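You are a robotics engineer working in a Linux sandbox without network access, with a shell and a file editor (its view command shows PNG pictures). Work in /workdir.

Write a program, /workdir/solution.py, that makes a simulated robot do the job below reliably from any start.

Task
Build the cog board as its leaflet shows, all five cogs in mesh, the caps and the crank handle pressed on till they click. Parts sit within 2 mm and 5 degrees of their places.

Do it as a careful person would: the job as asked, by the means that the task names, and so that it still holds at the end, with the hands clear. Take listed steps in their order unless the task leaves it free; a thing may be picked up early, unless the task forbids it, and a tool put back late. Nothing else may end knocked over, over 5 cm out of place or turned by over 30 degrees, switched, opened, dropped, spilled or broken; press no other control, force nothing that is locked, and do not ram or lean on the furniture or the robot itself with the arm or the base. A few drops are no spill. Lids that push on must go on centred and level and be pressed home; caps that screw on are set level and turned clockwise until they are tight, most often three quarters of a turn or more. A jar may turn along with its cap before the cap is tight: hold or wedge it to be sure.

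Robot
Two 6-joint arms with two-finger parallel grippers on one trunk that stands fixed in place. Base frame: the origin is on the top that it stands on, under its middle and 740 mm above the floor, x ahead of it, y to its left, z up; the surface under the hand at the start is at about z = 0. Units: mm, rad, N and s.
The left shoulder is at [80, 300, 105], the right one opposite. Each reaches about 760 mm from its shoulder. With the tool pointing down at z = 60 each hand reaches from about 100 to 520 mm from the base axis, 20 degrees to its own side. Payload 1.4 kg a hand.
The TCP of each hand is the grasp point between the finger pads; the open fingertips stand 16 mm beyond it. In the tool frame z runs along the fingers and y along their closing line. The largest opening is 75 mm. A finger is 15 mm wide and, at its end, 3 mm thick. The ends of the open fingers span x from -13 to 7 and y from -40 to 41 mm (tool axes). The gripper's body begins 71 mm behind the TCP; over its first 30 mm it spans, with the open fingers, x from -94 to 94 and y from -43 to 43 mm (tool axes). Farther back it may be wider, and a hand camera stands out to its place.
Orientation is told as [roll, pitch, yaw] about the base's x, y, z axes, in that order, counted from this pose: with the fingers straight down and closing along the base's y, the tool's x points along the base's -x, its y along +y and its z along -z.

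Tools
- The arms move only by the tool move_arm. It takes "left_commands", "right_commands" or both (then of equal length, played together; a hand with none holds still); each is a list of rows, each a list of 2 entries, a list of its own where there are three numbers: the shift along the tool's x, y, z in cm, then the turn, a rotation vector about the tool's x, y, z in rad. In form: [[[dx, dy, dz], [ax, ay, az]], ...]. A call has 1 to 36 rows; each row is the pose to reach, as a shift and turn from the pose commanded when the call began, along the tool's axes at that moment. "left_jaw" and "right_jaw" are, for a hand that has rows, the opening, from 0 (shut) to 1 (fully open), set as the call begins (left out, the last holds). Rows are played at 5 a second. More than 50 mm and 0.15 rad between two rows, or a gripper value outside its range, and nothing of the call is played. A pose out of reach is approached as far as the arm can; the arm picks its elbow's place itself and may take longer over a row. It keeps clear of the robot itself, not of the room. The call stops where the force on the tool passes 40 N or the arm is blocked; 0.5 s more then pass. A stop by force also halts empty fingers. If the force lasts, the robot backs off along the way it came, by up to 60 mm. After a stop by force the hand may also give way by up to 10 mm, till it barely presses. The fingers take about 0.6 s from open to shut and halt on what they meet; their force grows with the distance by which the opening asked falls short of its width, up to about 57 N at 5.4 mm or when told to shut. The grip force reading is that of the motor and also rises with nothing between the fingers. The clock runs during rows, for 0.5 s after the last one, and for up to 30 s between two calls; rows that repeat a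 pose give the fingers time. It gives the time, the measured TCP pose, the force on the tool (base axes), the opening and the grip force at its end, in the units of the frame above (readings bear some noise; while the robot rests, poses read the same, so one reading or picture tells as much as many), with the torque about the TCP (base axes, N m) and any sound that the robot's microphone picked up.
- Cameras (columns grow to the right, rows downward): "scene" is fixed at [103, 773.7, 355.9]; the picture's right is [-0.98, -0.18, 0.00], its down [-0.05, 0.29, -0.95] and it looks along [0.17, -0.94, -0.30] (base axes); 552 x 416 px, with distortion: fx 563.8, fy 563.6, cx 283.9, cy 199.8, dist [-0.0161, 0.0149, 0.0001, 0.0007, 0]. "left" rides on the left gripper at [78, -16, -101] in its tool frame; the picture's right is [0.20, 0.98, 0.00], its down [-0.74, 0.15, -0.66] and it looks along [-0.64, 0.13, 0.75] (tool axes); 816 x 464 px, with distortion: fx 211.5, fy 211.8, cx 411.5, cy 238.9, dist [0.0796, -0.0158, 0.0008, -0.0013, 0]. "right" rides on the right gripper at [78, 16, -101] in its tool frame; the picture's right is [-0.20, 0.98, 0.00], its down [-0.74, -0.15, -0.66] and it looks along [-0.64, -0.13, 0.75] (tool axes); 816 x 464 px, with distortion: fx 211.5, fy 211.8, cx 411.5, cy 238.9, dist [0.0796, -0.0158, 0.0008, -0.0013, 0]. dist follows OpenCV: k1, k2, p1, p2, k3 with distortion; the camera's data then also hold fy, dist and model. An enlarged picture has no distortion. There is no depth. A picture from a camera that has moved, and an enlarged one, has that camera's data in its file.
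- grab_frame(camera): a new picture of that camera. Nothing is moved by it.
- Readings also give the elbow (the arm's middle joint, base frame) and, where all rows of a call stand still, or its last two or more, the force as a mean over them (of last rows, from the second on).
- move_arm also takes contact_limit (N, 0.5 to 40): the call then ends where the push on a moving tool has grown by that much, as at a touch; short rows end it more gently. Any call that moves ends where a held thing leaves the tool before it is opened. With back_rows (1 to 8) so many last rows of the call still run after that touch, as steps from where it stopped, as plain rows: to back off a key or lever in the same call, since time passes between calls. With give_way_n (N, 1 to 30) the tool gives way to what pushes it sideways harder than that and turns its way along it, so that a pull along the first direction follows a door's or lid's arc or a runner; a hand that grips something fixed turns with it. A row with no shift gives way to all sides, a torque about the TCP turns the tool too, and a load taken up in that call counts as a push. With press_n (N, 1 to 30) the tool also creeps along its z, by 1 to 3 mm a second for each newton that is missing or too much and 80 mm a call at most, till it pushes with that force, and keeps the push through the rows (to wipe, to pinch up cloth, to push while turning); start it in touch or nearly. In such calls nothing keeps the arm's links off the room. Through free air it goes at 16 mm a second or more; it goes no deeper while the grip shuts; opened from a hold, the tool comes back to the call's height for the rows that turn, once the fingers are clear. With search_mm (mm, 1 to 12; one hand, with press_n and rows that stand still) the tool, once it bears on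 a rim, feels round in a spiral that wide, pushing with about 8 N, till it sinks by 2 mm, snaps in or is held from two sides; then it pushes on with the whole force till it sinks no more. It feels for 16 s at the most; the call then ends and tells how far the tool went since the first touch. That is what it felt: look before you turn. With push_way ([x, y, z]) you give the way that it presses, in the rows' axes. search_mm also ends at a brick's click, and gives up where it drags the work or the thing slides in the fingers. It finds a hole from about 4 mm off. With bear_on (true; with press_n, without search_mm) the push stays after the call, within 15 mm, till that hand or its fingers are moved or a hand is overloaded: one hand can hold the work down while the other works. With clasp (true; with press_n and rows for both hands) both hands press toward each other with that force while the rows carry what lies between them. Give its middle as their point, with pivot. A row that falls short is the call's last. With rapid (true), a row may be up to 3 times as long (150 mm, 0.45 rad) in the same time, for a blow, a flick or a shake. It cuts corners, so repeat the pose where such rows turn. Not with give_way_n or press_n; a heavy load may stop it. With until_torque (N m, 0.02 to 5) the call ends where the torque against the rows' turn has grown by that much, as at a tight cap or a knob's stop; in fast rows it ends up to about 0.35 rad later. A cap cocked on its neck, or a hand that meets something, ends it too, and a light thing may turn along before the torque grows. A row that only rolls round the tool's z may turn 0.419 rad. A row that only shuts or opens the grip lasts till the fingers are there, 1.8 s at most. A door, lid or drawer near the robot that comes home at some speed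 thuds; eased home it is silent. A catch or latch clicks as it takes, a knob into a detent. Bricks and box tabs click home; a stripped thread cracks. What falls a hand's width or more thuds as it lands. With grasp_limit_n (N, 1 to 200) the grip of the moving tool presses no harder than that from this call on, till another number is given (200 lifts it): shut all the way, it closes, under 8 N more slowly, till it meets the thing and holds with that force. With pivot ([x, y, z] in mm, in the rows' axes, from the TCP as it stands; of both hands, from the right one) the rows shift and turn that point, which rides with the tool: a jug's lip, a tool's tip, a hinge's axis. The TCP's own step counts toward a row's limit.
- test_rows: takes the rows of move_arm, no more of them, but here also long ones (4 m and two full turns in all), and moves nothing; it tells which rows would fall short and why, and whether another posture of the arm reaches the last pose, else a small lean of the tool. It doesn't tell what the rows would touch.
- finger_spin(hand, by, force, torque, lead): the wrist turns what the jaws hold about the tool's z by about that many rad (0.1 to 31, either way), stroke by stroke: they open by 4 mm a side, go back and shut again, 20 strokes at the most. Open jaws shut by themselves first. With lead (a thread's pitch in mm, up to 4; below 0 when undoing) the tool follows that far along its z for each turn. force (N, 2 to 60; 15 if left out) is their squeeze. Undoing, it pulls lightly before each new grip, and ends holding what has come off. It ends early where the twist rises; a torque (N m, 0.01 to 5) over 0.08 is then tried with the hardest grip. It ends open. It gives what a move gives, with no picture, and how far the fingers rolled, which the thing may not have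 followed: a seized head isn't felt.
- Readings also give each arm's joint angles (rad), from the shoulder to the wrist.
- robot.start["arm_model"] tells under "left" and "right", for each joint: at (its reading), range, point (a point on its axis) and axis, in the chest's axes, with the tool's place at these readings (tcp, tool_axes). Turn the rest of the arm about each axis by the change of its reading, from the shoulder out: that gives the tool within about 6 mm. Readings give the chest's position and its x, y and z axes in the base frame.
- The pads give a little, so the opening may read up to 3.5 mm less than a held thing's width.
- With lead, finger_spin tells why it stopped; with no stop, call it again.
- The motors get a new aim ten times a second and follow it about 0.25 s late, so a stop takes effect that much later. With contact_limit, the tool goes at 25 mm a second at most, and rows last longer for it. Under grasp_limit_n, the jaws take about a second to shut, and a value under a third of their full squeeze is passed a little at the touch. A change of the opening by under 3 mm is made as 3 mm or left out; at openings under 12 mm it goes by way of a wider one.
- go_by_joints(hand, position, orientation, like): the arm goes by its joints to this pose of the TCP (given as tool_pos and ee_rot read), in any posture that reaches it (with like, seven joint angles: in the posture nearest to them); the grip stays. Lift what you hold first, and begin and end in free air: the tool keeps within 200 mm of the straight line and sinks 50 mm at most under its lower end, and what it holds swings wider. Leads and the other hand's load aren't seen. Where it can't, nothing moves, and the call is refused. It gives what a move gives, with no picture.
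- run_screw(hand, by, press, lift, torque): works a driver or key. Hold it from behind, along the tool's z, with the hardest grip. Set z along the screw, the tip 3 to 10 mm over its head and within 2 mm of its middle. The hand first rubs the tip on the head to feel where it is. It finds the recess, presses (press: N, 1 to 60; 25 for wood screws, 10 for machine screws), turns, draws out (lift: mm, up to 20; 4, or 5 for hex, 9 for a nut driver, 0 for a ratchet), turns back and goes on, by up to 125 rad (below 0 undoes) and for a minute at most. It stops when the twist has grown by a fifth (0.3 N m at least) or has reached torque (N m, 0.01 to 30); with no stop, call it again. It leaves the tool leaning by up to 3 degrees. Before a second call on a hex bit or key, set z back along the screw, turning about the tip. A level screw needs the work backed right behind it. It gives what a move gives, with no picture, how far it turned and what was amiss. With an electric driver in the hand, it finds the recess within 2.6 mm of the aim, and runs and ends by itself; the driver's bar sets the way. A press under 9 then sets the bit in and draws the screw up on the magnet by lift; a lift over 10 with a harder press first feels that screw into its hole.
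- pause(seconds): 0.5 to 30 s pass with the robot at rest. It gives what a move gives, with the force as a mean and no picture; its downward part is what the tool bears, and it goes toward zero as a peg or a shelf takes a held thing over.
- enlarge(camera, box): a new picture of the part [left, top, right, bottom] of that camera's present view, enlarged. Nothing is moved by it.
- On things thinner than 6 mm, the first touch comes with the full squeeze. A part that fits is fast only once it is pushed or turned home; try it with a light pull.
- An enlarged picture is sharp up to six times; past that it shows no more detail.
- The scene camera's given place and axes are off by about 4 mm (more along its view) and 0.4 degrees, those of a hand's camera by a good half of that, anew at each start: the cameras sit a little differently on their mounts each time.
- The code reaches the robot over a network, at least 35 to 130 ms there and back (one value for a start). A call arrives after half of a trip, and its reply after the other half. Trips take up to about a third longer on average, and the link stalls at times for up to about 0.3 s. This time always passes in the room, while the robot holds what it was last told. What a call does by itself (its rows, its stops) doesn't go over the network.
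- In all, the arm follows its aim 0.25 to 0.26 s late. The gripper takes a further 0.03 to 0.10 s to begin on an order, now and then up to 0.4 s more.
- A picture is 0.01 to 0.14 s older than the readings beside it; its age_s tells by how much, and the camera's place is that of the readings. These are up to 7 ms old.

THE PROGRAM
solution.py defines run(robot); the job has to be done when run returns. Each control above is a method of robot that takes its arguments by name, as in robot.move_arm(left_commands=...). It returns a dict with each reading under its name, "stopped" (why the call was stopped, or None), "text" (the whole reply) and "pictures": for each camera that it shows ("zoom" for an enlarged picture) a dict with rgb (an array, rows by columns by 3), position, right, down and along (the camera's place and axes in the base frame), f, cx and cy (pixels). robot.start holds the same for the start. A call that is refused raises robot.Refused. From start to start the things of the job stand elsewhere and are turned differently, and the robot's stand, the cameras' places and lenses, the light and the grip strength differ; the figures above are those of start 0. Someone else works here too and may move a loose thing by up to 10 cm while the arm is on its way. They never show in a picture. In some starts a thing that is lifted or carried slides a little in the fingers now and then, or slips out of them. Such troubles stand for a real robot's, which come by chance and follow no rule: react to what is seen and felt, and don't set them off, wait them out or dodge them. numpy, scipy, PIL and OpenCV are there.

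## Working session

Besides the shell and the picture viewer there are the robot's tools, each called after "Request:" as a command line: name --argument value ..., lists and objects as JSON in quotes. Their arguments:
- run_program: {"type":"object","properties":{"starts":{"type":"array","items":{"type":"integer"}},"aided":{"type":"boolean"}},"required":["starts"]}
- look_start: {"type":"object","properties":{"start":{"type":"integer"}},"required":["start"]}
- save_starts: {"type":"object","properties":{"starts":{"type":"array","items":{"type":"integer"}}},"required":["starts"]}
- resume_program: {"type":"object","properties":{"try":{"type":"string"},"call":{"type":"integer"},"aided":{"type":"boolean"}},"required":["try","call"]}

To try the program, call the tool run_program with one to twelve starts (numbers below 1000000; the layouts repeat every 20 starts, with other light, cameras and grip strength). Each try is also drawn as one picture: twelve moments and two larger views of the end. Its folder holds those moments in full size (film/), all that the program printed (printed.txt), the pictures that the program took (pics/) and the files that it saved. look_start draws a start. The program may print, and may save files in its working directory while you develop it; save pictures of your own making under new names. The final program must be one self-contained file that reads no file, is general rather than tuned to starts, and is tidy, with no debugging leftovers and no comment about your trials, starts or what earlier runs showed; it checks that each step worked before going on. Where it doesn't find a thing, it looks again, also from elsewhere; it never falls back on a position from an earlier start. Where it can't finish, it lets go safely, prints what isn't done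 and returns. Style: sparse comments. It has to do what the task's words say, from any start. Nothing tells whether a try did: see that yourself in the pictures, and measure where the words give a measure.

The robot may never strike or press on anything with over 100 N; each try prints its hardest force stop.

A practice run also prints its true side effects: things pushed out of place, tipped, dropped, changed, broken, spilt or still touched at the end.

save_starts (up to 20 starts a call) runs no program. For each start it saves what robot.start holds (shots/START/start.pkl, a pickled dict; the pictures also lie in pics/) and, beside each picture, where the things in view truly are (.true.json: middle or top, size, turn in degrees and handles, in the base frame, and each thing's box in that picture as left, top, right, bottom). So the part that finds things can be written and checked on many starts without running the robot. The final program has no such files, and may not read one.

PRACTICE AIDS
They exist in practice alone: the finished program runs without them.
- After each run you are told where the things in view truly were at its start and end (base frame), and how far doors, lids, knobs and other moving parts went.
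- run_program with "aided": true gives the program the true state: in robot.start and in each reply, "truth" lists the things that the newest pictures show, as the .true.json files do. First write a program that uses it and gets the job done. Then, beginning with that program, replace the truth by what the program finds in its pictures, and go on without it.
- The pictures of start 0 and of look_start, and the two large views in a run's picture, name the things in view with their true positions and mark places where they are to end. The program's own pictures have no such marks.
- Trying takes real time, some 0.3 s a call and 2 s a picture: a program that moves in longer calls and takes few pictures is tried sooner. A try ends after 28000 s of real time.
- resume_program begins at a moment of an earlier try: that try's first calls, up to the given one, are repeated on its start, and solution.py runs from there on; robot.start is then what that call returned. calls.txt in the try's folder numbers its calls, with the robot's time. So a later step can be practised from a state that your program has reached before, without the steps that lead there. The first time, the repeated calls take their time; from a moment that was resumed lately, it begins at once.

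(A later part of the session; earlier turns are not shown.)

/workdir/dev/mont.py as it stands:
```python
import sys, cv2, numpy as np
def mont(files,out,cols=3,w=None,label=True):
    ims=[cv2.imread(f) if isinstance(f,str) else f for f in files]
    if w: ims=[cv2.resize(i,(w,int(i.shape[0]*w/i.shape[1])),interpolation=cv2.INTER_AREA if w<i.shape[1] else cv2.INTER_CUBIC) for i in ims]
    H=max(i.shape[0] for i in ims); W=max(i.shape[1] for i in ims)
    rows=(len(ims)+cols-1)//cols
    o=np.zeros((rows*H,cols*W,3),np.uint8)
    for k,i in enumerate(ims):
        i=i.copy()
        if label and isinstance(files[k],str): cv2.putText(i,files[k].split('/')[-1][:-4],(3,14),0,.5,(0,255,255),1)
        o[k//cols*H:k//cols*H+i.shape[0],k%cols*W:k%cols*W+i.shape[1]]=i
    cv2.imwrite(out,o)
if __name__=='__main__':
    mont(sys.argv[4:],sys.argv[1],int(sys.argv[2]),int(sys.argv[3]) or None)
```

Request:
run_program --starts '[8600,8743,8816,8958]'

```text
start 8600: the program ran to its end; ended at 451 s after 415 calls; force stops 0; side effects: none; picture: runs/049_start8600/film.png
truly, at the start (base frame, mm): cog board middle [290.0, -130.0, 29.0], turned -90.0 degrees; red cog middle [275.0, 150.0, 17.0], turned 142.0 degrees; yellow cog middle [255.0, -380.0, 17.0], turned -154.0 degrees; blue cog middle [405.0, 145.0, 17.0], turned 68.0 degrees; green cog middle [99.0, -438.0, 13.0], turned -166.0 degrees; orange cog middle [345.0, -390.0, 17.0], turned -6.0 degrees; white peg cap middle [310.0, 237.0, 13.0], turned -90.0 degrees; white peg cap middle [370.0, 237.0, 13.0], turned -90.0 degrees; white peg cap middle [345.0, -480.0, 13.0], turned -90.0 degrees; white peg cap middle [428.0, -385.0, 13.0], turned -90.0 degrees; purple crank handle middle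 [428.0, -475.0, 27.0], turned -90.0 degrees; big cog tray middle [340.0, 175.0, 6.0], turned -90.0 degrees; small cog tray middle [340.0, -430.0, 6.0], turned -90.0 degrees; cog board leaflet middle [598.0, -23.0, 133.0], turned -90.0 degrees
truly, at the end (base frame, mm): cog board middle [290.0, -130.0, 29.0], turned -90.0 degrees; red cog middle [281.0, -39.0, 34.0], turned -91.0 degrees; yellow cog middle [310.0, -93.0, 34.0], turned -28.0 degrees; blue cog middle [281.0, -141.0, 34.0], turned 46.0 degrees; green cog middle [314.0, -193.0, 34.0], turned 29.0 degrees; orange cog middle [286.0, -242.0, 34.0], turned 11.0 degrees; white peg cap middle [310.0, -93.0, 57.0], turned -180.0 degrees; white peg cap middle [282.0, -141.0, 57.0], turned -92.0 degrees; white peg cap middle [281.0, -39.0, 57.0], turned 178.0 degrees; white peg cap middle [286.0, -242.0, 57.0], turned -53.0 degrees; white peg cap middle [314.0, -193.0, 57.0], turned -67.0 degrees; purple crank handle middle [280.0, -66.0, 56.0], turned -11.0 degrees; small cog tray middle [340.0, -430.0, 6.0], turned -90.0 degrees; big cog tray middle [340.0, 175.0, 6.0], turned -90.0 degrees
the cap is not between the fingers
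The cog board is built.

start 8743: the program ran to its end; ended at 620 s after 475 calls; force stops 0; side effects: none; picture: runs/049_start8743/film.png
truly, at the start (base frame, mm): cog board middle [290.0, 120.0, 29.0], turned -90.0 degrees; red cog middle [275.0, 400.0, 17.0], turned 142.0 degrees; yellow cog middle [254.0, -150.0, 17.0], turned -151.0 degrees; blue cog middle [405.0, 395.0, 17.0], turned 68.0 degrees; green cog middle [274.0, -258.0, 17.0], turned -155.0 degrees; orange cog middle [344.0, -155.0, 17.0], turned -3.0 degrees; white peg cap middle [250.0, 487.0, 13.0], turned -90.0 degrees; white peg cap middle [310.0, 487.0, 13.0], turned -90.0 degrees; white peg cap middle [370.0, 487.0, 13.0], turned -90.0 degrees; white peg cap middle [348.0, -245.0, 13.0], turned -87.0 degrees; white peg cap middle [427.0, -146.0, 13.0], turned -87.0 degrees; purple crank handle middle [431.0, -236.0, 27.0], turned -87.0 degrees; small cog tray middle [341.0, -195.0, 6.0], turned -87.0 degrees; big cog tray middle [340.0, 425.0, 6.0], turned -90.0 degrees; cog board leaflet middle [598.0, 232.0, 133.0], turned -90.0 degrees
truly, at the end (base frame, mm): cog board middle [290.0, 120.0, 29.0], turned -90.0 degrees; red cog middle [281.0, 212.0, 34.0], turned -94.0 degrees; yellow cog middle [309.0, 157.0, 34.0], turned -162.0 degrees; blue cog middle [281.0, 109.0, 34.0], turned -30.0 degrees; green cog middle [315.0, 57.0, 34.0], turned -79.0 degrees; orange cog middle [286.0, 9.0, 34.0], turned 42.0 degrees; white peg cap middle [282.0, 109.0, 57.0], turned -130.0 degrees; white peg cap middle [310.0, 157.0, 57.0], turned -150.0 degrees; white peg cap middle [281.0, 211.0, 57.0], turned -138.0 degrees; white peg cap middle [286.0, 8.0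, 57.0], turned -29.0 degrees; purple crank handle middle [279.0, 185.0, 56.0], turned 147.0 degrees; big cog tray middle [340.0, 425.0, 6.0], turned -90.0 degrees; small cog tray middle [341.0, -195.0, 6.0], turned -87.0 degrees; cog board leaflet middle [598.0, 232.0, 133.0], turned -90.0 degrees
the orange cog does not go down its peg
the cap over the blue cog missed its pin
the cap is not between the fingers
the handle missed its pin
the handle missed its pin
The cog board is built.

start 8816: the program ran to its end; ended at 479 s after 378 calls; force stops 0; side effects: none; picture: runs/049_start8816/film.png
truly, at the start (base frame, mm): cog board middle [290.0, -80.0, 29.0], turned -90.0 degrees; red cog middle [275.0, 200.0, 17.0], turned 142.0 degrees; yellow cog middle [255.0, -330.0, 17.0], turned -154.0 degrees; blue cog middle [405.0, 195.0, 17.0], turned 68.0 degrees; green cog middle [238.0, -446.0, 17.0], turned -39.0 degrees; orange cog middle [345.0, -340.0, 17.0], turned -6.0 degrees; white peg cap middle [250.0, 287.0, 13.0], turned -90.0 degrees; white peg cap middle [310.0, 287.0, 13.0], turned -90.0 degrees; white peg cap middle [370.0, 287.0, 13.0], turned -90.0 degrees; white peg cap middle [345.0, -430.0, 13.0], turned -90.0 degrees; white peg cap middle [428.0, -335.0, 13.0], turned -90.0 degrees; purple crank handle middle [428.0, -425.0, 27.0], turned -90.0 degrees; big cog tray middle [340.0, 225.0, 6.0], turned -90.0 degrees; small cog tray middle [340.0, -380.0, 6.0], turned -90.0 degrees; cog board leaflet middle [599.0, 26.0, 133.0], turned -87.0 degrees
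truly, at the end (base frame, mm): cog board middle [290.0, -80.0, 29.0], turned -90.0 degrees; red cog middle [281.0, 10.0, 34.0], turned -90.0 degrees; yellow cog middle [309.0, -43.0, 34.0], turned -29.0 degrees; blue cog middle [281.0, -91.0, 34.0], turned 20.0 degrees; green cog middle [314.0, -143.0, 34.0], turned 102.0 degrees; orange cog middle [285.0, -192.0, 34.0], turned 39.0 degrees; white peg cap middle [281.0, 11.0, 57.0], turned -138.0 degrees; white peg cap middle [282.0, -91.0, 57.0], turned -96.0 degrees; white peg cap middle [310.0, -43.0, 57.0], turned -100.0 degrees; white peg cap middle [286.0, -192.0, 57.0], turned -29.0 degrees; white peg cap middle [314.0, -143.0, 57.0], turned -60.0 degrees; purple crank handle middle [281.0, -16.0, 56.0], turned -12.0 degrees; small cog tray middle [340.0, -380.0, 6.0], turned -90.0 degrees; big cog tray middle [340.0, 225.0, 6.0], turned -90.0 degrees
the cap is not between the fingers
The cog board is built.

start 8958: the program ran to its end; ended at 443 s after 368 calls; force stops 0; side effects: none; picture: runs/049_start8958/film.png
truly, at the start (base frame, mm): cog board middle [240.0, 20.0, 29.0], turned -90.0 degrees; red cog middle [225.0, 300.0, 17.0], turned 142.0 degrees; yellow cog middle [210.0, -244.0, 17.0], turned -154.0 degrees; blue cog middle [355.0, 295.0, 17.0], turned 68.0 degrees; green cog middle [228.0, -348.0, 17.0], turned 158.0 degrees; orange cog middle [300.0, -254.0, 17.0], turned -6.0 degrees; white peg cap middle [200.0, 387.0, 13.0], turned -90.0 degrees; white peg cap middle [260.0, 387.0, 13.0], turned -90.0 degrees; white peg cap middle [320.0, 387.0, 13.0], turned -90.0 degrees; white peg cap middle [300.0, -344.0, 13.0], turned -90.0 degrees; white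 peg cap middle [383.0, -248.0, 13.0], turned -90.0 degrees; purple crank handle middle [383.0, -338.0, 27.0], turned -90.0 degrees; small cog tray middle [295.0, -294.0, 6.0], turned -90.0 degrees; big cog tray middle [290.0, 325.0, 6.0], turned -90.0 degrees; cog board leaflet middle [555.0, 132.0, 133.0], turned -88.0 degrees
truly, at the end (base frame, mm): cog board middle [240.0, 20.0, 29.0], turned -90.0 degrees; red cog middle [231.0, 111.0, 34.0], turned -90.0 degrees; yellow cog middle [260.0, 57.0, 34.0], turned -29.0 degrees; blue cog middle [232.0, 9.0, 34.0], turned 73.0 degrees; green cog middle [264.0, -43.0, 34.0], turned -79.0 degrees; orange cog middle [236.0, -91.0, 34.0], turned 40.0 degrees; white peg cap middle [232.0, 9.0, 57.0], turned 171.0 degrees; white peg cap middle [260.0, 57.0, 57.0], turned -169.0 degrees; white peg cap middle [231.0, 111.0, 57.0], turned -148.0 degrees; white peg cap middle [236.0, -92.0, 57.0], turned -18.0 degrees; white peg cap middle [264.0, -43.0, 57.0], turned -41.0 degrees; purple crank handle middle [231.0, 84.0, 56.0], turned -11.0 degrees; big cog tray middle [290.0, 325.0, 6.0], turned -90.0 degrees; small cog tray middle [295.0, -294.0, 6.0], turned -90.0 degrees; cog board leaflet middle [555.0, 132.0, 133.0], turned -88.0 degrees
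The cog board is built.
```

```bash
cd /workdir && r=runs/049_start8743; tail -1 $r/calls.txt; ls $r/pics/*.png | sed 's/.*\///' | tail -90 | tr '\n' ' '; f=$(ls $r/pics/*.png | grep -v zoom | tail -30); python3 dev/mont.py /tmp/a.png 5 400 $f
```

```text
475 620.4 s move_arm
181_right.png 182_zoom.png 185_zoom.png 189_right.png 190_zoom.png 193_right.png 194_zoom.png 196_right.png 197_zoom.png 199_right.png 200_zoom.png 212_right.png 213_zoom.png 215_right.png 216_zoom.png 218_zoom.png 223_right.png 224_zoom.png 226_right.png 227_zoom.png 251_right.png 252_zoom.png 254_right.png 255_zoom.png 266_right.png 267_zoom.png 270_left.png 271_zoom.png 273_zoom.png 282_left.png 283_zoom.png 285_left.png 286_zoom.png 299_left.png 300_zoom.png 302_zoom.png 307_left.png 308_zoom.png 310_left.png 311_zoom.png 326_left.png 327_zoom.png 329_zoom.png 334_left.png 335_zoom.png 337_left.png 338_zoom.png 353_left.png 354_zoom.png 356_left.png 357_zoom.png 369_right.png 370_zoom.png 372_zoom.png 378_right.png 379_zoom.png 382_right.png 383_zoom.png 385_zoom.png 390_right.png 391_zoom.png 393_right.png 394_zoom.png 408_right.png 409_zoom.png 411_zoom.png 415_right.png 416_zoom.png 418_right.png 419_zoom.png 431_right.png 432_zoom.png 434_zoom.png 438_right.png 442_zoom.png 450_left.png 451_zoom.png 453_zoom.png 459_left.png 460_zoom.png 462_left.png 463_zoom.png 477_left.png 478_zoom.png 480_left.png 481_zoom.png 498_left.png 499_zoom.png 501_left.png 502_zoom.png 
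```

View /tmp/a.png

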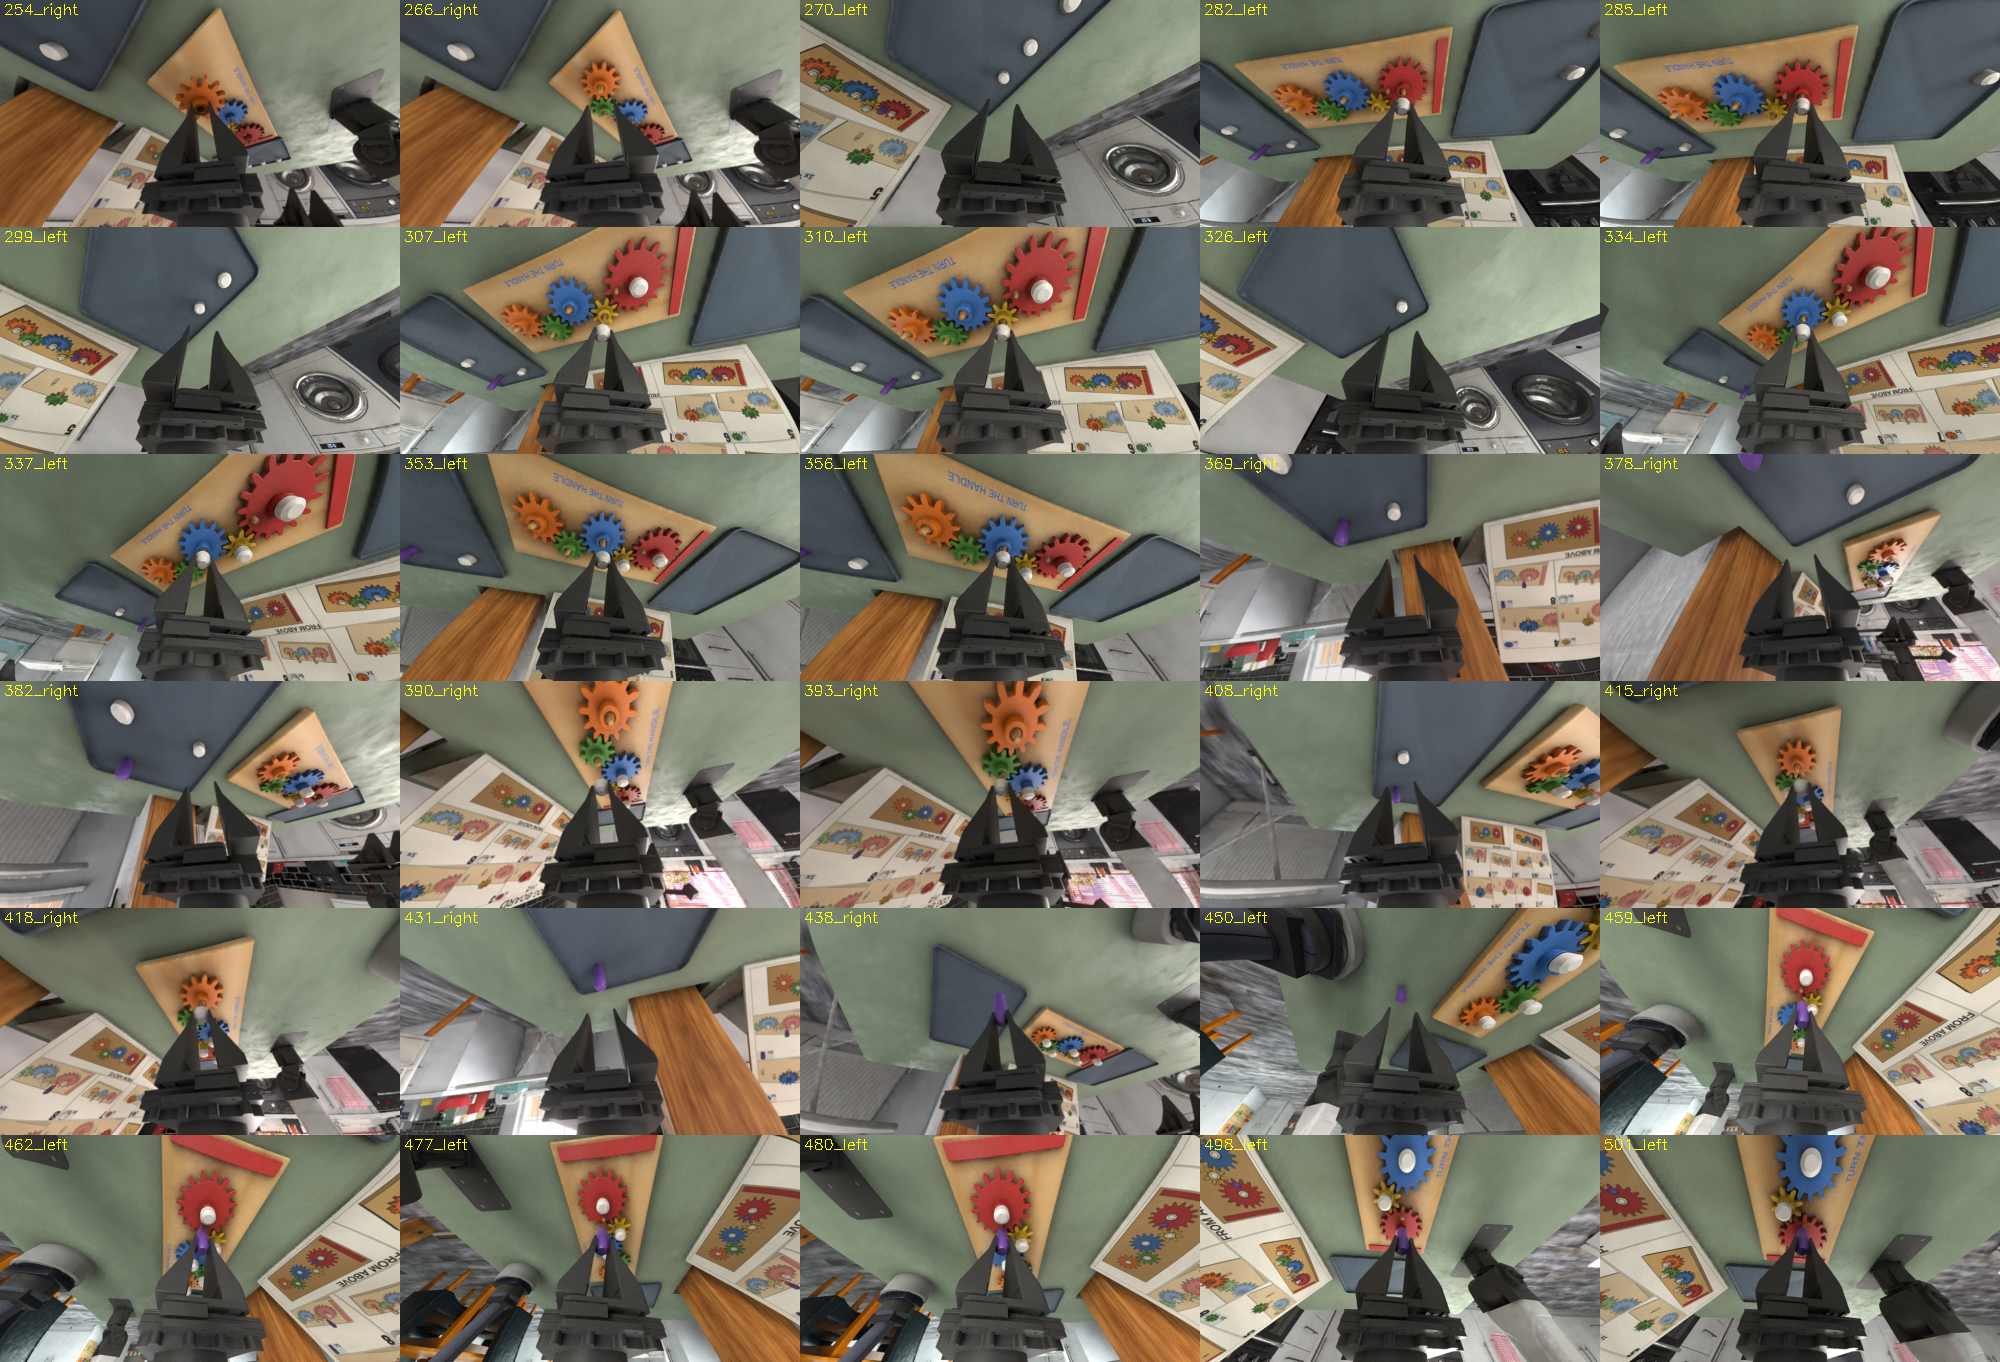

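```bash
cd /workdir && p=runs/049_start8743/pics; python3 dev/mont.py /tmp/b.png 3 600 $p/335_zoom.png $p/338_zoom.png $p/357_zoom.png $p/463_zoom.png $p/481_zoom.png $p/502_zoom.png; sed -n 1594,1735p solution.py
```

```text
    def slide(self, arm, level, turn=0.0):
        """Moves the load straight up or down, and holds it level."""
        arm.creep(spin(heading(arm.held) + turn, np.r_[arm.held[:2, 3], level]) @ inv(arm.grasp))

    def draw_off(self, arm):
        """Lifts a load off its peg in short steps; one that keeps jamming would lift the board, and is left on."""
        scene, jams = self.scene, 0
        if norm(scene.pegs - (inv(scene.board) @ arm.held)[:2, 3], axis=1).min() > 5:
            return
        for _ in range(12):
            z = arm.held[2, 3]
            if z > STUD_TOP + 8:
                return
            self.slide(arm, z + 9)
            if arm.weight > 4:
                self.slide(arm, z - 9)
                jams += 1
            if jams > 2:
                break
        thing = Thing(arm.load, arm.load.at_rest(arm.held), 1)
        scene.things.append(thing)
        self.withdraw(arm)
        raise Setback("the %s sticks on its peg" % thing.kind.name)

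    def withdraw(self, arm, room=10):
        """Eases off, opens if there is a load, and rises clear."""
        kind, arm.load = arm.load, None
        arm.play([(arm.aim + arm.q) / 2, arm.q])
        if kind:
            arm.grip(kind.width + room)
        arm.travel(arm.model(arm.above(arm.joints, max(self.height(arm), arm.tool[2, 3] + 25))), arm.tool[2, 3] + 25)
        if not arm.synced:
            arm.sync()

    def set_down(self, arm, seat=None):
        """Leaves the load on bare ground, from where it can go on to the seat if one is given."""
        scene, kind = self.scene, arm.load
        self.overview(arm, 40)
        T = self.free_spot(arm, seat)
        self.rests.append(T)
        arm.travel(raised(T, 15) @ inv(arm.grasp), self.height(arm))
        scene.see_load(arm, [scene.zoom(arm, apply(arm.held, [0, 0, 12]), kind.radius + 25)])
        arm.line(raised(T, 8) @ inv(arm.grasp))
        arm.creep(raised(T, -5) @ inv(arm.grasp))
        scene.things.append(Thing(kind, kind.at_rest(T), 1))
        self.withdraw(arm, 24)

    # putting on

    def sight(self, arm, seat):
        """Measures the board, the load, and the cog that the load has to match."""
        scene, kind = self.scene, seat.kind
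        target = apply(scene.place(seat), [0, 0, seat.depth])
        load = apply(arm.held, [0, 0, 8]) if arm.load else target
        radius = norm(load - target) / 2 + (kind.radius + 22 if kind.teeth else 45 if kind is HANDLE else 26)
        views = [scene.wide(arm), scene.zoom(arm, (load + target) / 2, radius)]
        if arm.load and not scene.see_load(arm, views[1:]):
            raise Setback("the %s cannot be made out in the fingers" % kind.name)
        if not scene.see_board(arm, views):
            raise Setback("the board is not in sight")
        if kind is HANDLE or kind.teeth and seat.peg:
            scene.see_seat(arm, views, scene.seats[max(seat.peg - 1, 0)])

    def line_up(self, arm, seat, target, tolerance):
        """Brings the load, or else the fingertips, down to where the tool pose target() has them."""
        for _ in range(3):
            before = target()
            self.hover(arm, before)
            self.sight(arm, seat)
            if apart(before, target()) < 15:
                break
        for attempt in range(5):
            point = arm.grasp[:3, 3] if arm.load else np.array([0, 0, TIP])
            goal = arm.goal(target())
            sink = np.eye(6)[1] / norm(target()[:2, 3] - arm.base[:2])
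            ready = arm.model(goal - 8.5 * sink)
            miss = apply(arm.tool, point) - apply(ready, point)
            if norm(miss) < 5 + attempt:
                arm.settle(goal, point, tolerance, later=[1])
                arm.dip(goal + 3.7 * sink)
                self.scene.tracker.loosen_board(1, 0.005)
                return
            arm.travel(ready, min(arm.tool[2, 3], ready[2, 3] + 22))
            self.sight(arm, seat)
        raise Setback("the %s could not be lined up" % seat.name)

    def put_on(self, arm, seat):
        scene, kind = self.scene, seat.kind
        chosen = heading(inv(scene.board) @ self.best_turn(arm, seat)[1])

        def target():
            turn = chosen - heading(scene.goal(seat))
            turn -= wrap(turn, 2 * PI / kind.teeth) if kind.teeth else 0
            return scene.place(seat) @ spin(turn, [0, 0, seat.depth + 1.2]) @ inv(arm.grasp)

        arm.snapped = arm.mate.snapped = False
        self.line_up(arm, seat, target, COG_TOLERANCE if kind.teeth else CAP_TOLERANCE)
        if kind.teeth:
            self.slide_down(arm, seat)
        else:
            self.slide(arm, seat.level + 1)
            self.press(arm, (6, 10))
            if not arm.snapped and arm.held[2, 3] > seat.level + 5:
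                raise Setback("the %s missed its pin" % seat.name)
            self.press(arm, range(13, 32, 3))
        seat.pose = spin(heading(inv(scene.board) @ arm.held), scene.goal(seat)[:3, 3])
        self.withdraw(arm)
        if kind.teeth:
            views = [scene.wide(arm), scene.zoom(arm, apply(scene.place(seat), [0, 0, 12]), kind.radius + 25)]
            seat.done = scene.see_board(arm, views) and scene.see_seat(arm, views, seat)
            if seat.done and seat.turn_cost > 10 and abs(wrap(heading(seat.pose) - heading(scene.goal(seat)))) > 0.07:
                seat.turn_cost *= 0.65
                scene.vacate(seat)

    def slide_down(self, arm, seat):
        """Lowers a cog along its peg; if its teeth keep landing on those of its neighbour, it is rocked."""
        seat.tries += 1
        rocks = [-0.26, 0.2, -0.14, 0.07] if seat.tries > 2 else []
        stalls = 0
        while arm.held[2, 3] > seat.level + 0.8:
            z = arm.held[2, 3]
            turn = rocks.pop() if stalls > 1 else 0.0
            self.slide(arm, max(z - 9, seat.level - 2.5), turn)
            stalls = stalls + 1 if z - arm.held[2, 3] < 0.7 else 0
            if stalls and z < seat.level + 5:
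                return
            if stalls > 1 and not (rocks and z < seat.level + DISC + 5):
                self.draw_off(arm)
                raise Setback("the %s does not go down its peg" % seat.name)

    def press(self, arm, forces):
        """Pushes harder and harder till a snap is heard."""
        for force in forces:
            if arm.snapped or not arm.synced:
                return
            try:
                arm.push(force)
            except Setback as trouble:
                print(trouble)

    def push_home(self, seat):
        """Presses a cap or the handle that is not yet home with the shut fingertips."""
```

View /tmp/b.png

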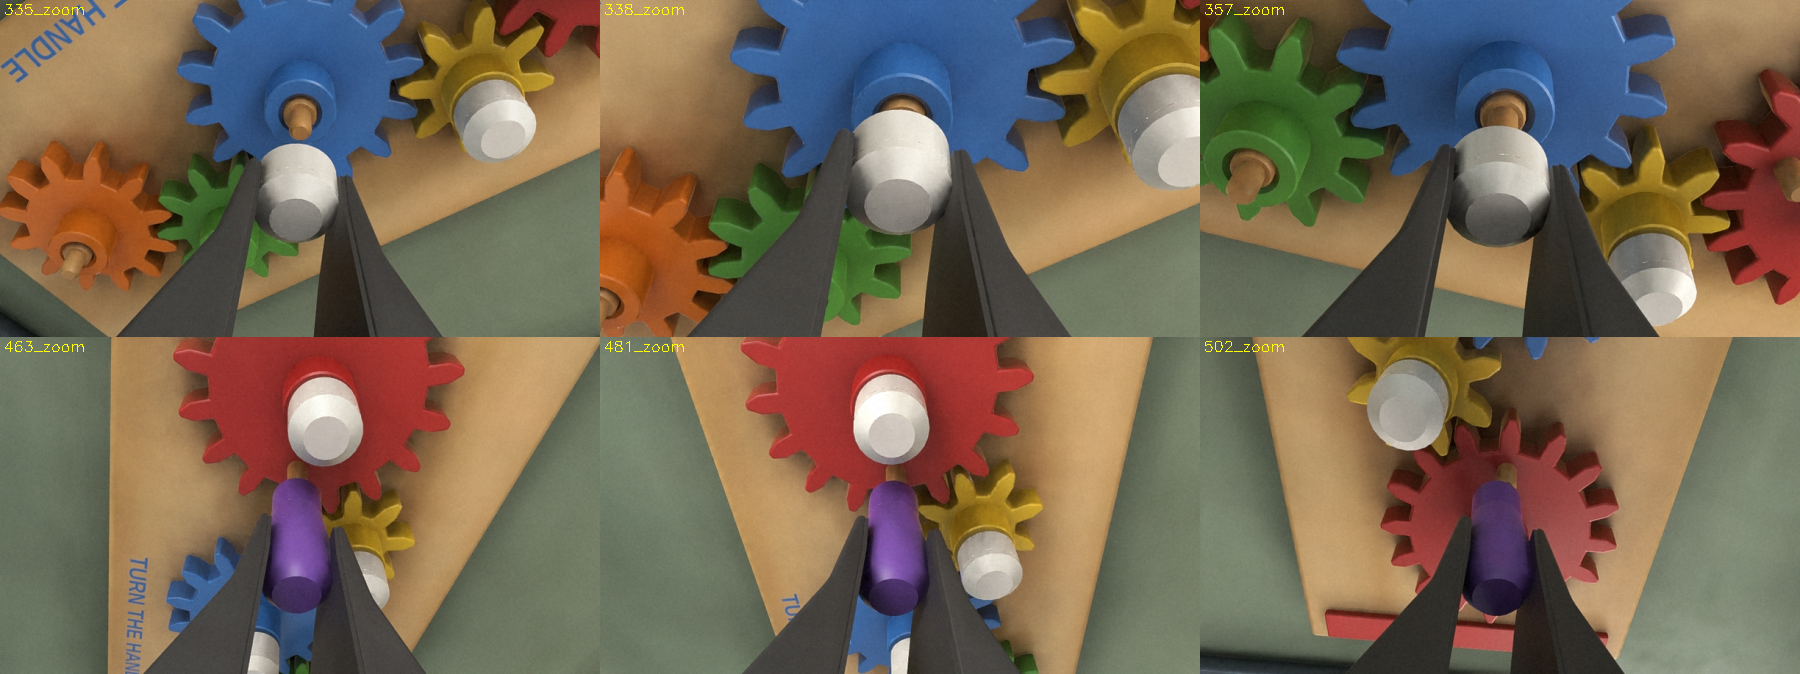

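```bash
cd /workdir && cp dev/inspect_end.py solution.py
```

```text
(no output)
```

Request:
resume_program --try "048_start8411" --call 418 --aided true

```text
start 8411: the program ran to its end; ended at 471 s after 10 calls; force stops 0; side effects: none; picture: runs/050_start8411/film.png
truly, at the start (base frame, mm): cog board middle [290.0, -30.0, 29.0], turned -90.0 degrees; red cog middle [275.0, 250.0, 17.0], turned 142.0 degrees; yellow cog middle [162.0, -350.0, 13.0], turned 109.0 degrees; blue cog middle [405.0, 245.0, 17.0], turned 68.0 degrees; green cog middle [280.0, -296.0, 17.0], turned -127.0 degrees; orange cog middle [376.0, -293.0, 17.0], turned -12.0 degrees; white peg cap middle [250.0, 337.0, 13.0], turned -90.0 degrees; white peg cap middle [310.0, 337.0, 13.0], turned -90.0 degrees; white peg cap middle [370.0, 337.0, 13.0], turned -90.0 degrees; white peg cap middle [367.0, -382.0, 13.0], turned -96.0 degrees; white peg cap middle [459.0, -296.0, 13.0], turned -96.0 degrees; purple crank handle middle [450.0, -386.0, 27.0], turned -96.0 degrees; big cog tray middle [340.0, 275.0, 6.0], turned -90.0 degrees; small cog tray middle [367.0, -332.0, 6.0], turned -96.0 degrees; cog board leaflet middle [597.0, 79.0, 133.0], turned -91.0 degrees
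truly, at the end (base frame, mm): cog board middle [290.0, -30.0, 29.0], turned -90.0 degrees; red cog middle [281.0, 61.0, 34.0], turned -91.0 degrees; yellow cog middle [309.0, 7.0, 34.0], turned 106.0 degrees; blue cog middle [282.0, -42.0, 34.0], turned 21.0 degrees; green cog middle [315.0, -93.0, 34.0], turned -7.0 degrees; orange cog middle [286.0, -141.0, 34.0], turned 10.0 degrees; white peg cap middle [281.0, 61.0, 57.0], turned -150.0 degrees; white peg cap middle [310.0, 7.0, 57.0], turned -159.0 degrees; purple crank handle middle [280.0, 34.0, 56.0], turned -16.0 degrees; small cog tray middle [367.0, -332.0, 6.0], turned -96.0 degrees; big cog tray middle [340.0, 275.0, 6.0], turned -90.0 degrees
truly, parts that move: posting box door turns from 0 (shut) to 110 (open) degrees: 0 at the start, 0 to 0 on the way, 0 at the end
{'name': 'white peg cap', 'centre': [281.0, 61.0, 57.0], 'size': [20.0, 20.0, 17.0], 'yaw': -150.0, 'tilt': 0,
{'name': 'white peg cap', 'centre': [310.0, 7.0, 57.0], 'size': [20.0, 20.0, 17.0], 'yaw': -159.0, 'tilt': 0, 
{'name': 'white peg cap', 'centre': [282.0, -41.0, 57.0], 'size': [20.0, 20.0, 17.0], 'yaw': -154.0, 'tilt': 0
{'name': 'white peg cap', 'centre': [286.0, -142.0, 57.0], 'size': [20.0, 20.0, 17.0], 'yaw': -44.0, 'tilt': 0
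{'name': 'white peg cap', 'centre': [314.0, -93.0, 57.0], 'size': [20.0, 20.0, 17.0], 'yaw': -56.0, 'tilt': 0,
{'name': 'purple crank handle', 'centre': [280.0, 34.0, 56.0], 'size': [18.0, 18.0, 46.0], 'yaw': -16.0, 'tilt

{'name': 'white peg cap', 'centre': [281.0, 61.0, 57.0], 'size': [20.0, 20.0, 17.0], 'yaw': -150.0, 'tilt': 0,
{'name': 'white peg cap', 'centre': [310.0, 7.0, 57.0], 'size': [20.0, 20.0, 17.0], 'yaw': -159.0, 'tilt': 0, 
{'name': 'white peg cap', 'centre': [282.0, -41.0, 57.0], 'size': [20.0, 20.0, 17.0], 'yaw': -154.0, 'tilt': 0
{'name': 'white peg cap', 'centre': [286.0, -142.0, 57.0], 'size': [20.0, 20.0, 17.0], 'yaw': -44.0, 'tilt': 0
{'name': 'white peg cap', 'centre': [314.0, -93.0, 57.0], 'size': [20.0, 20.0, 17.0], 'yaw': -56.0, 'tilt': 0,
{'name': 'purple crank handle', 'centre': [280.0, 34.0, 56.0], 'size': [18.0, 18.0, 46.0], 'yaw': -16.0, 'tilt
```

Request:
resume_program --try "049_start8743" --call 475 --aided true

```text
start 8743: the program ran to its end; ended at 639 s after 10 calls; force stops 0; side effects: none; picture: runs/051_start8743/film.png
truly, at the start (base frame, mm): cog board middle [290.0, 120.0, 29.0], turned -90.0 degrees; red cog middle [275.0, 400.0, 17.0], turned 142.0 degrees; yellow cog middle [254.0, -150.0, 17.0], turned -151.0 degrees; blue cog middle [405.0, 395.0, 17.0], turned 68.0 degrees; green cog middle [274.0, -258.0, 17.0], turned -155.0 degrees; orange cog middle [344.0, -155.0, 17.0], turned -3.0 degrees; white peg cap middle [250.0, 487.0, 13.0], turned -90.0 degrees; white peg cap middle [310.0, 487.0, 13.0], turned -90.0 degrees; white peg cap middle [370.0, 487.0, 13.0], turned -90.0 degrees; white peg cap middle [348.0, -245.0, 13.0], turned -87.0 degrees; white peg cap middle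 [427.0, -146.0, 13.0], turned -87.0 degrees; purple crank handle middle [431.0, -236.0, 27.0], turned -87.0 degrees; small cog tray middle [341.0, -195.0, 6.0], turned -87.0 degrees; big cog tray middle [340.0, 425.0, 6.0], turned -90.0 degrees; cog board leaflet middle [598.0, 232.0, 133.0], turned -90.0 degrees
truly, at the end (base frame, mm): cog board middle [290.0, 120.0, 29.0], turned -90.0 degrees; red cog middle [281.0, 212.0, 34.0], turned -94.0 degrees; yellow cog middle [309.0, 157.0, 34.0], turned -162.0 degrees; blue cog middle [281.0, 109.0, 34.0], turned -30.0 degrees; green cog middle [315.0, 57.0, 34.0], turned -79.0 degrees; orange cog middle [286.0, 9.0, 34.0], turned 42.0 degrees; white peg cap middle [282.0, 109.0, 57.0], turned -130.0 degrees; white peg cap middle [310.0, 157.0, 57.0], turned -150.0 degrees; white peg cap middle [281.0, 211.0, 57.0], turned -138.0 degrees; white peg cap middle [286.0, 8.0, 57.0], turned -29.0 degrees; white peg cap middle [314.0, 57.0, 57.0], turned -49.0 degrees; purple crank handle middle [279.0, 185.0, 56.0], turned 147.0 degrees; big cog tray middle [340.0, 425.0, 6.0], turned -90.0 degrees; small cog tray middle [341.0, -195.0, 6.0], turned -87.0 degrees; cog board leaflet middle [598.0, 232.0, 133.0], turned -90.0 degrees
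{'name': 'white peg cap', 'centre': [282.0, 109.0, 57.0], 'size': [20.0, 20.0, 17.0], 'yaw': -130.0, 'tilt': 0
{'name': 'white peg cap', 'centre': [310.0, 157.0, 57.0], 'size': [20.0, 20.0, 17.0], 'yaw': -150.0, 'tilt': 0
{'name': 'white peg cap', 'centre': [281.0, 211.0, 57.0], 'size': [20.0, 20.0, 17.0], 'yaw': -138.0, 'tilt': 0
{'name': 'white peg cap', 'centre': [286.0, 8.0, 57.0], 'size': [20.0, 20.0, 17.0], 'yaw': -29.0, 'tilt': 0, '
{'name': 'white peg cap', 'centre': [314.0, 57.0, 57.0], 'size': [20.0, 20.0, 17.0], 'yaw': -49.0, 'tilt': 0, 
{'name': 'purple crank handle', 'centre': [279.0, 185.0, 56.0], 'size': [18.0, 18.0, 46.0], 'yaw': 147.0, 'til

{'name': 'white peg cap', 'centre': [282.0, 109.0, 57.0], 'size': [20.0, 20.0, 17.0], 'yaw': -130.0, 'tilt': 0
{'name': 'white peg cap', 'centre': [310.0, 157.0, 57.0], 'size': [20.0, 20.0, 17.0], 'yaw': -150.0, 'tilt': 0
{'name': 'white peg cap', 'centre': [281.0, 211.0, 57.0], 'size': [20.0, 20.0, 17.0], 'yaw': -138.0, 'tilt': 0
{'name': 'white peg cap', 'centre': [286.0, 8.0, 57.0], 'size': [20.0, 20.0, 17.0], 'yaw': -29.0, 'tilt': 0, '
{'name': 'white peg cap', 'centre': [314.0, 57.0, 57.0], 'size': [20.0, 20.0, 17.0], 'yaw': -49.0, 'tilt': 0, 
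{'name': 'purple crank handle', 'centre': [279.0, 185.0, 56.0], 'size': [18.0, 18.0, 46.0], 'yaw': 147.0, 'til
```

```bash
cd /workdir && cp dev/final_040.py solution.py && md5sum solution.py runs/049_start8958/solution.py runs/038_start7100/solution.py && python3 -m py_compile solution.py && grep -nE "open\(|truth|pickle|imwrite|\.save" solution.py; head -12 solution.py; tail -4 solution.py; echo; for d in runs/038_* runs/039_* runs/040_* runs/048_* runs/049_*; do echo "$(basename $d): $(tr '\n' '|' < $d/printed.txt)"; done
```

```text
36f8a103a840606fe17d87fd0662523a  solution.py
36f8a103a840606fe17d87fd0662523a  runs/049_start8958/solution.py
36f8a103a840606fe17d87fd0662523a  runs/038_start7100/solution.py
"""Builds the cog board: five cogs in mesh, five caps and the crank handle."""
import cv2
import numpy as np
from scipy.spatial import ConvexHull
from scipy.spatial.transform import Rotation

PI = np.pi
DOWN = np.diag([-1.0, 1.0, -1.0])
PADS = np.array([0.0, 0.0, 9.0])
norm = np.linalg.norm



def run(robot):
    missing = Job(robot).build()
    print("Not done: " + ", ".join(missing) if missing else "The cog board is built.")

038_start7100: The cog board is built.|
038_start7121: The cog board is built.|
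038_start7142: the blue cog is not between the fingers|the green cog does not go down its peg|The cog board is built.|
038_start7163: the blue cog is not between the fingers|The cog board is built.|
038_start7184: The cog board is built.|
038_start7205: The cog board is built.|
038_start7226: The cog board is built.|
039_start7247: The cog board is built.|
039_start7268: The cog board is built.|
039_start7289: the yellow cog is not between the fingers|The cog board is built.|
039_start7310: The cog board is built.|
039_start7331: The cog board is built.|
039_start7352: The cog board is built.|
039_start7373: The cog board is built.|
040_start7394: The cog board is built.|
040_start7415: The cog board is built.|
040_start7436: The cog board is built.|
040_start7457: the yellow cog is not between the fingers|the right arm fell short of its aim|the right arm fell short of its aim|the right arm fell short of its aim|The cog board is built.|
040_start7478: the red cog is not between the fingers|The cog board is built.|
040_start7499: The cog board is built.|
048_start8017: The cog board is built.|
048_start8122: the blue cog is not between the fingers|The cog board is built.|
048_start8245: the red cog is not between the fingers|the cap over the yellow cog missed its pin|The cog board is built.|
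048_start8369: The cog board is built.|
048_start8411: The cog board is built.|
048_start8534: The cog board is built.|
049_start8600: the cap is not between the fingers|The cog board is built.|
049_start8743: the orange cog does not go down its peg|the cap over the blue cog missed its pin|the cap is not between the fingers|the handle missed its pin|the handle missed its pin|The cog board is built.|
049_start8816: the cap is not between the fingers|The cog board is built.|
049_start8958: The cog board is built.|
```

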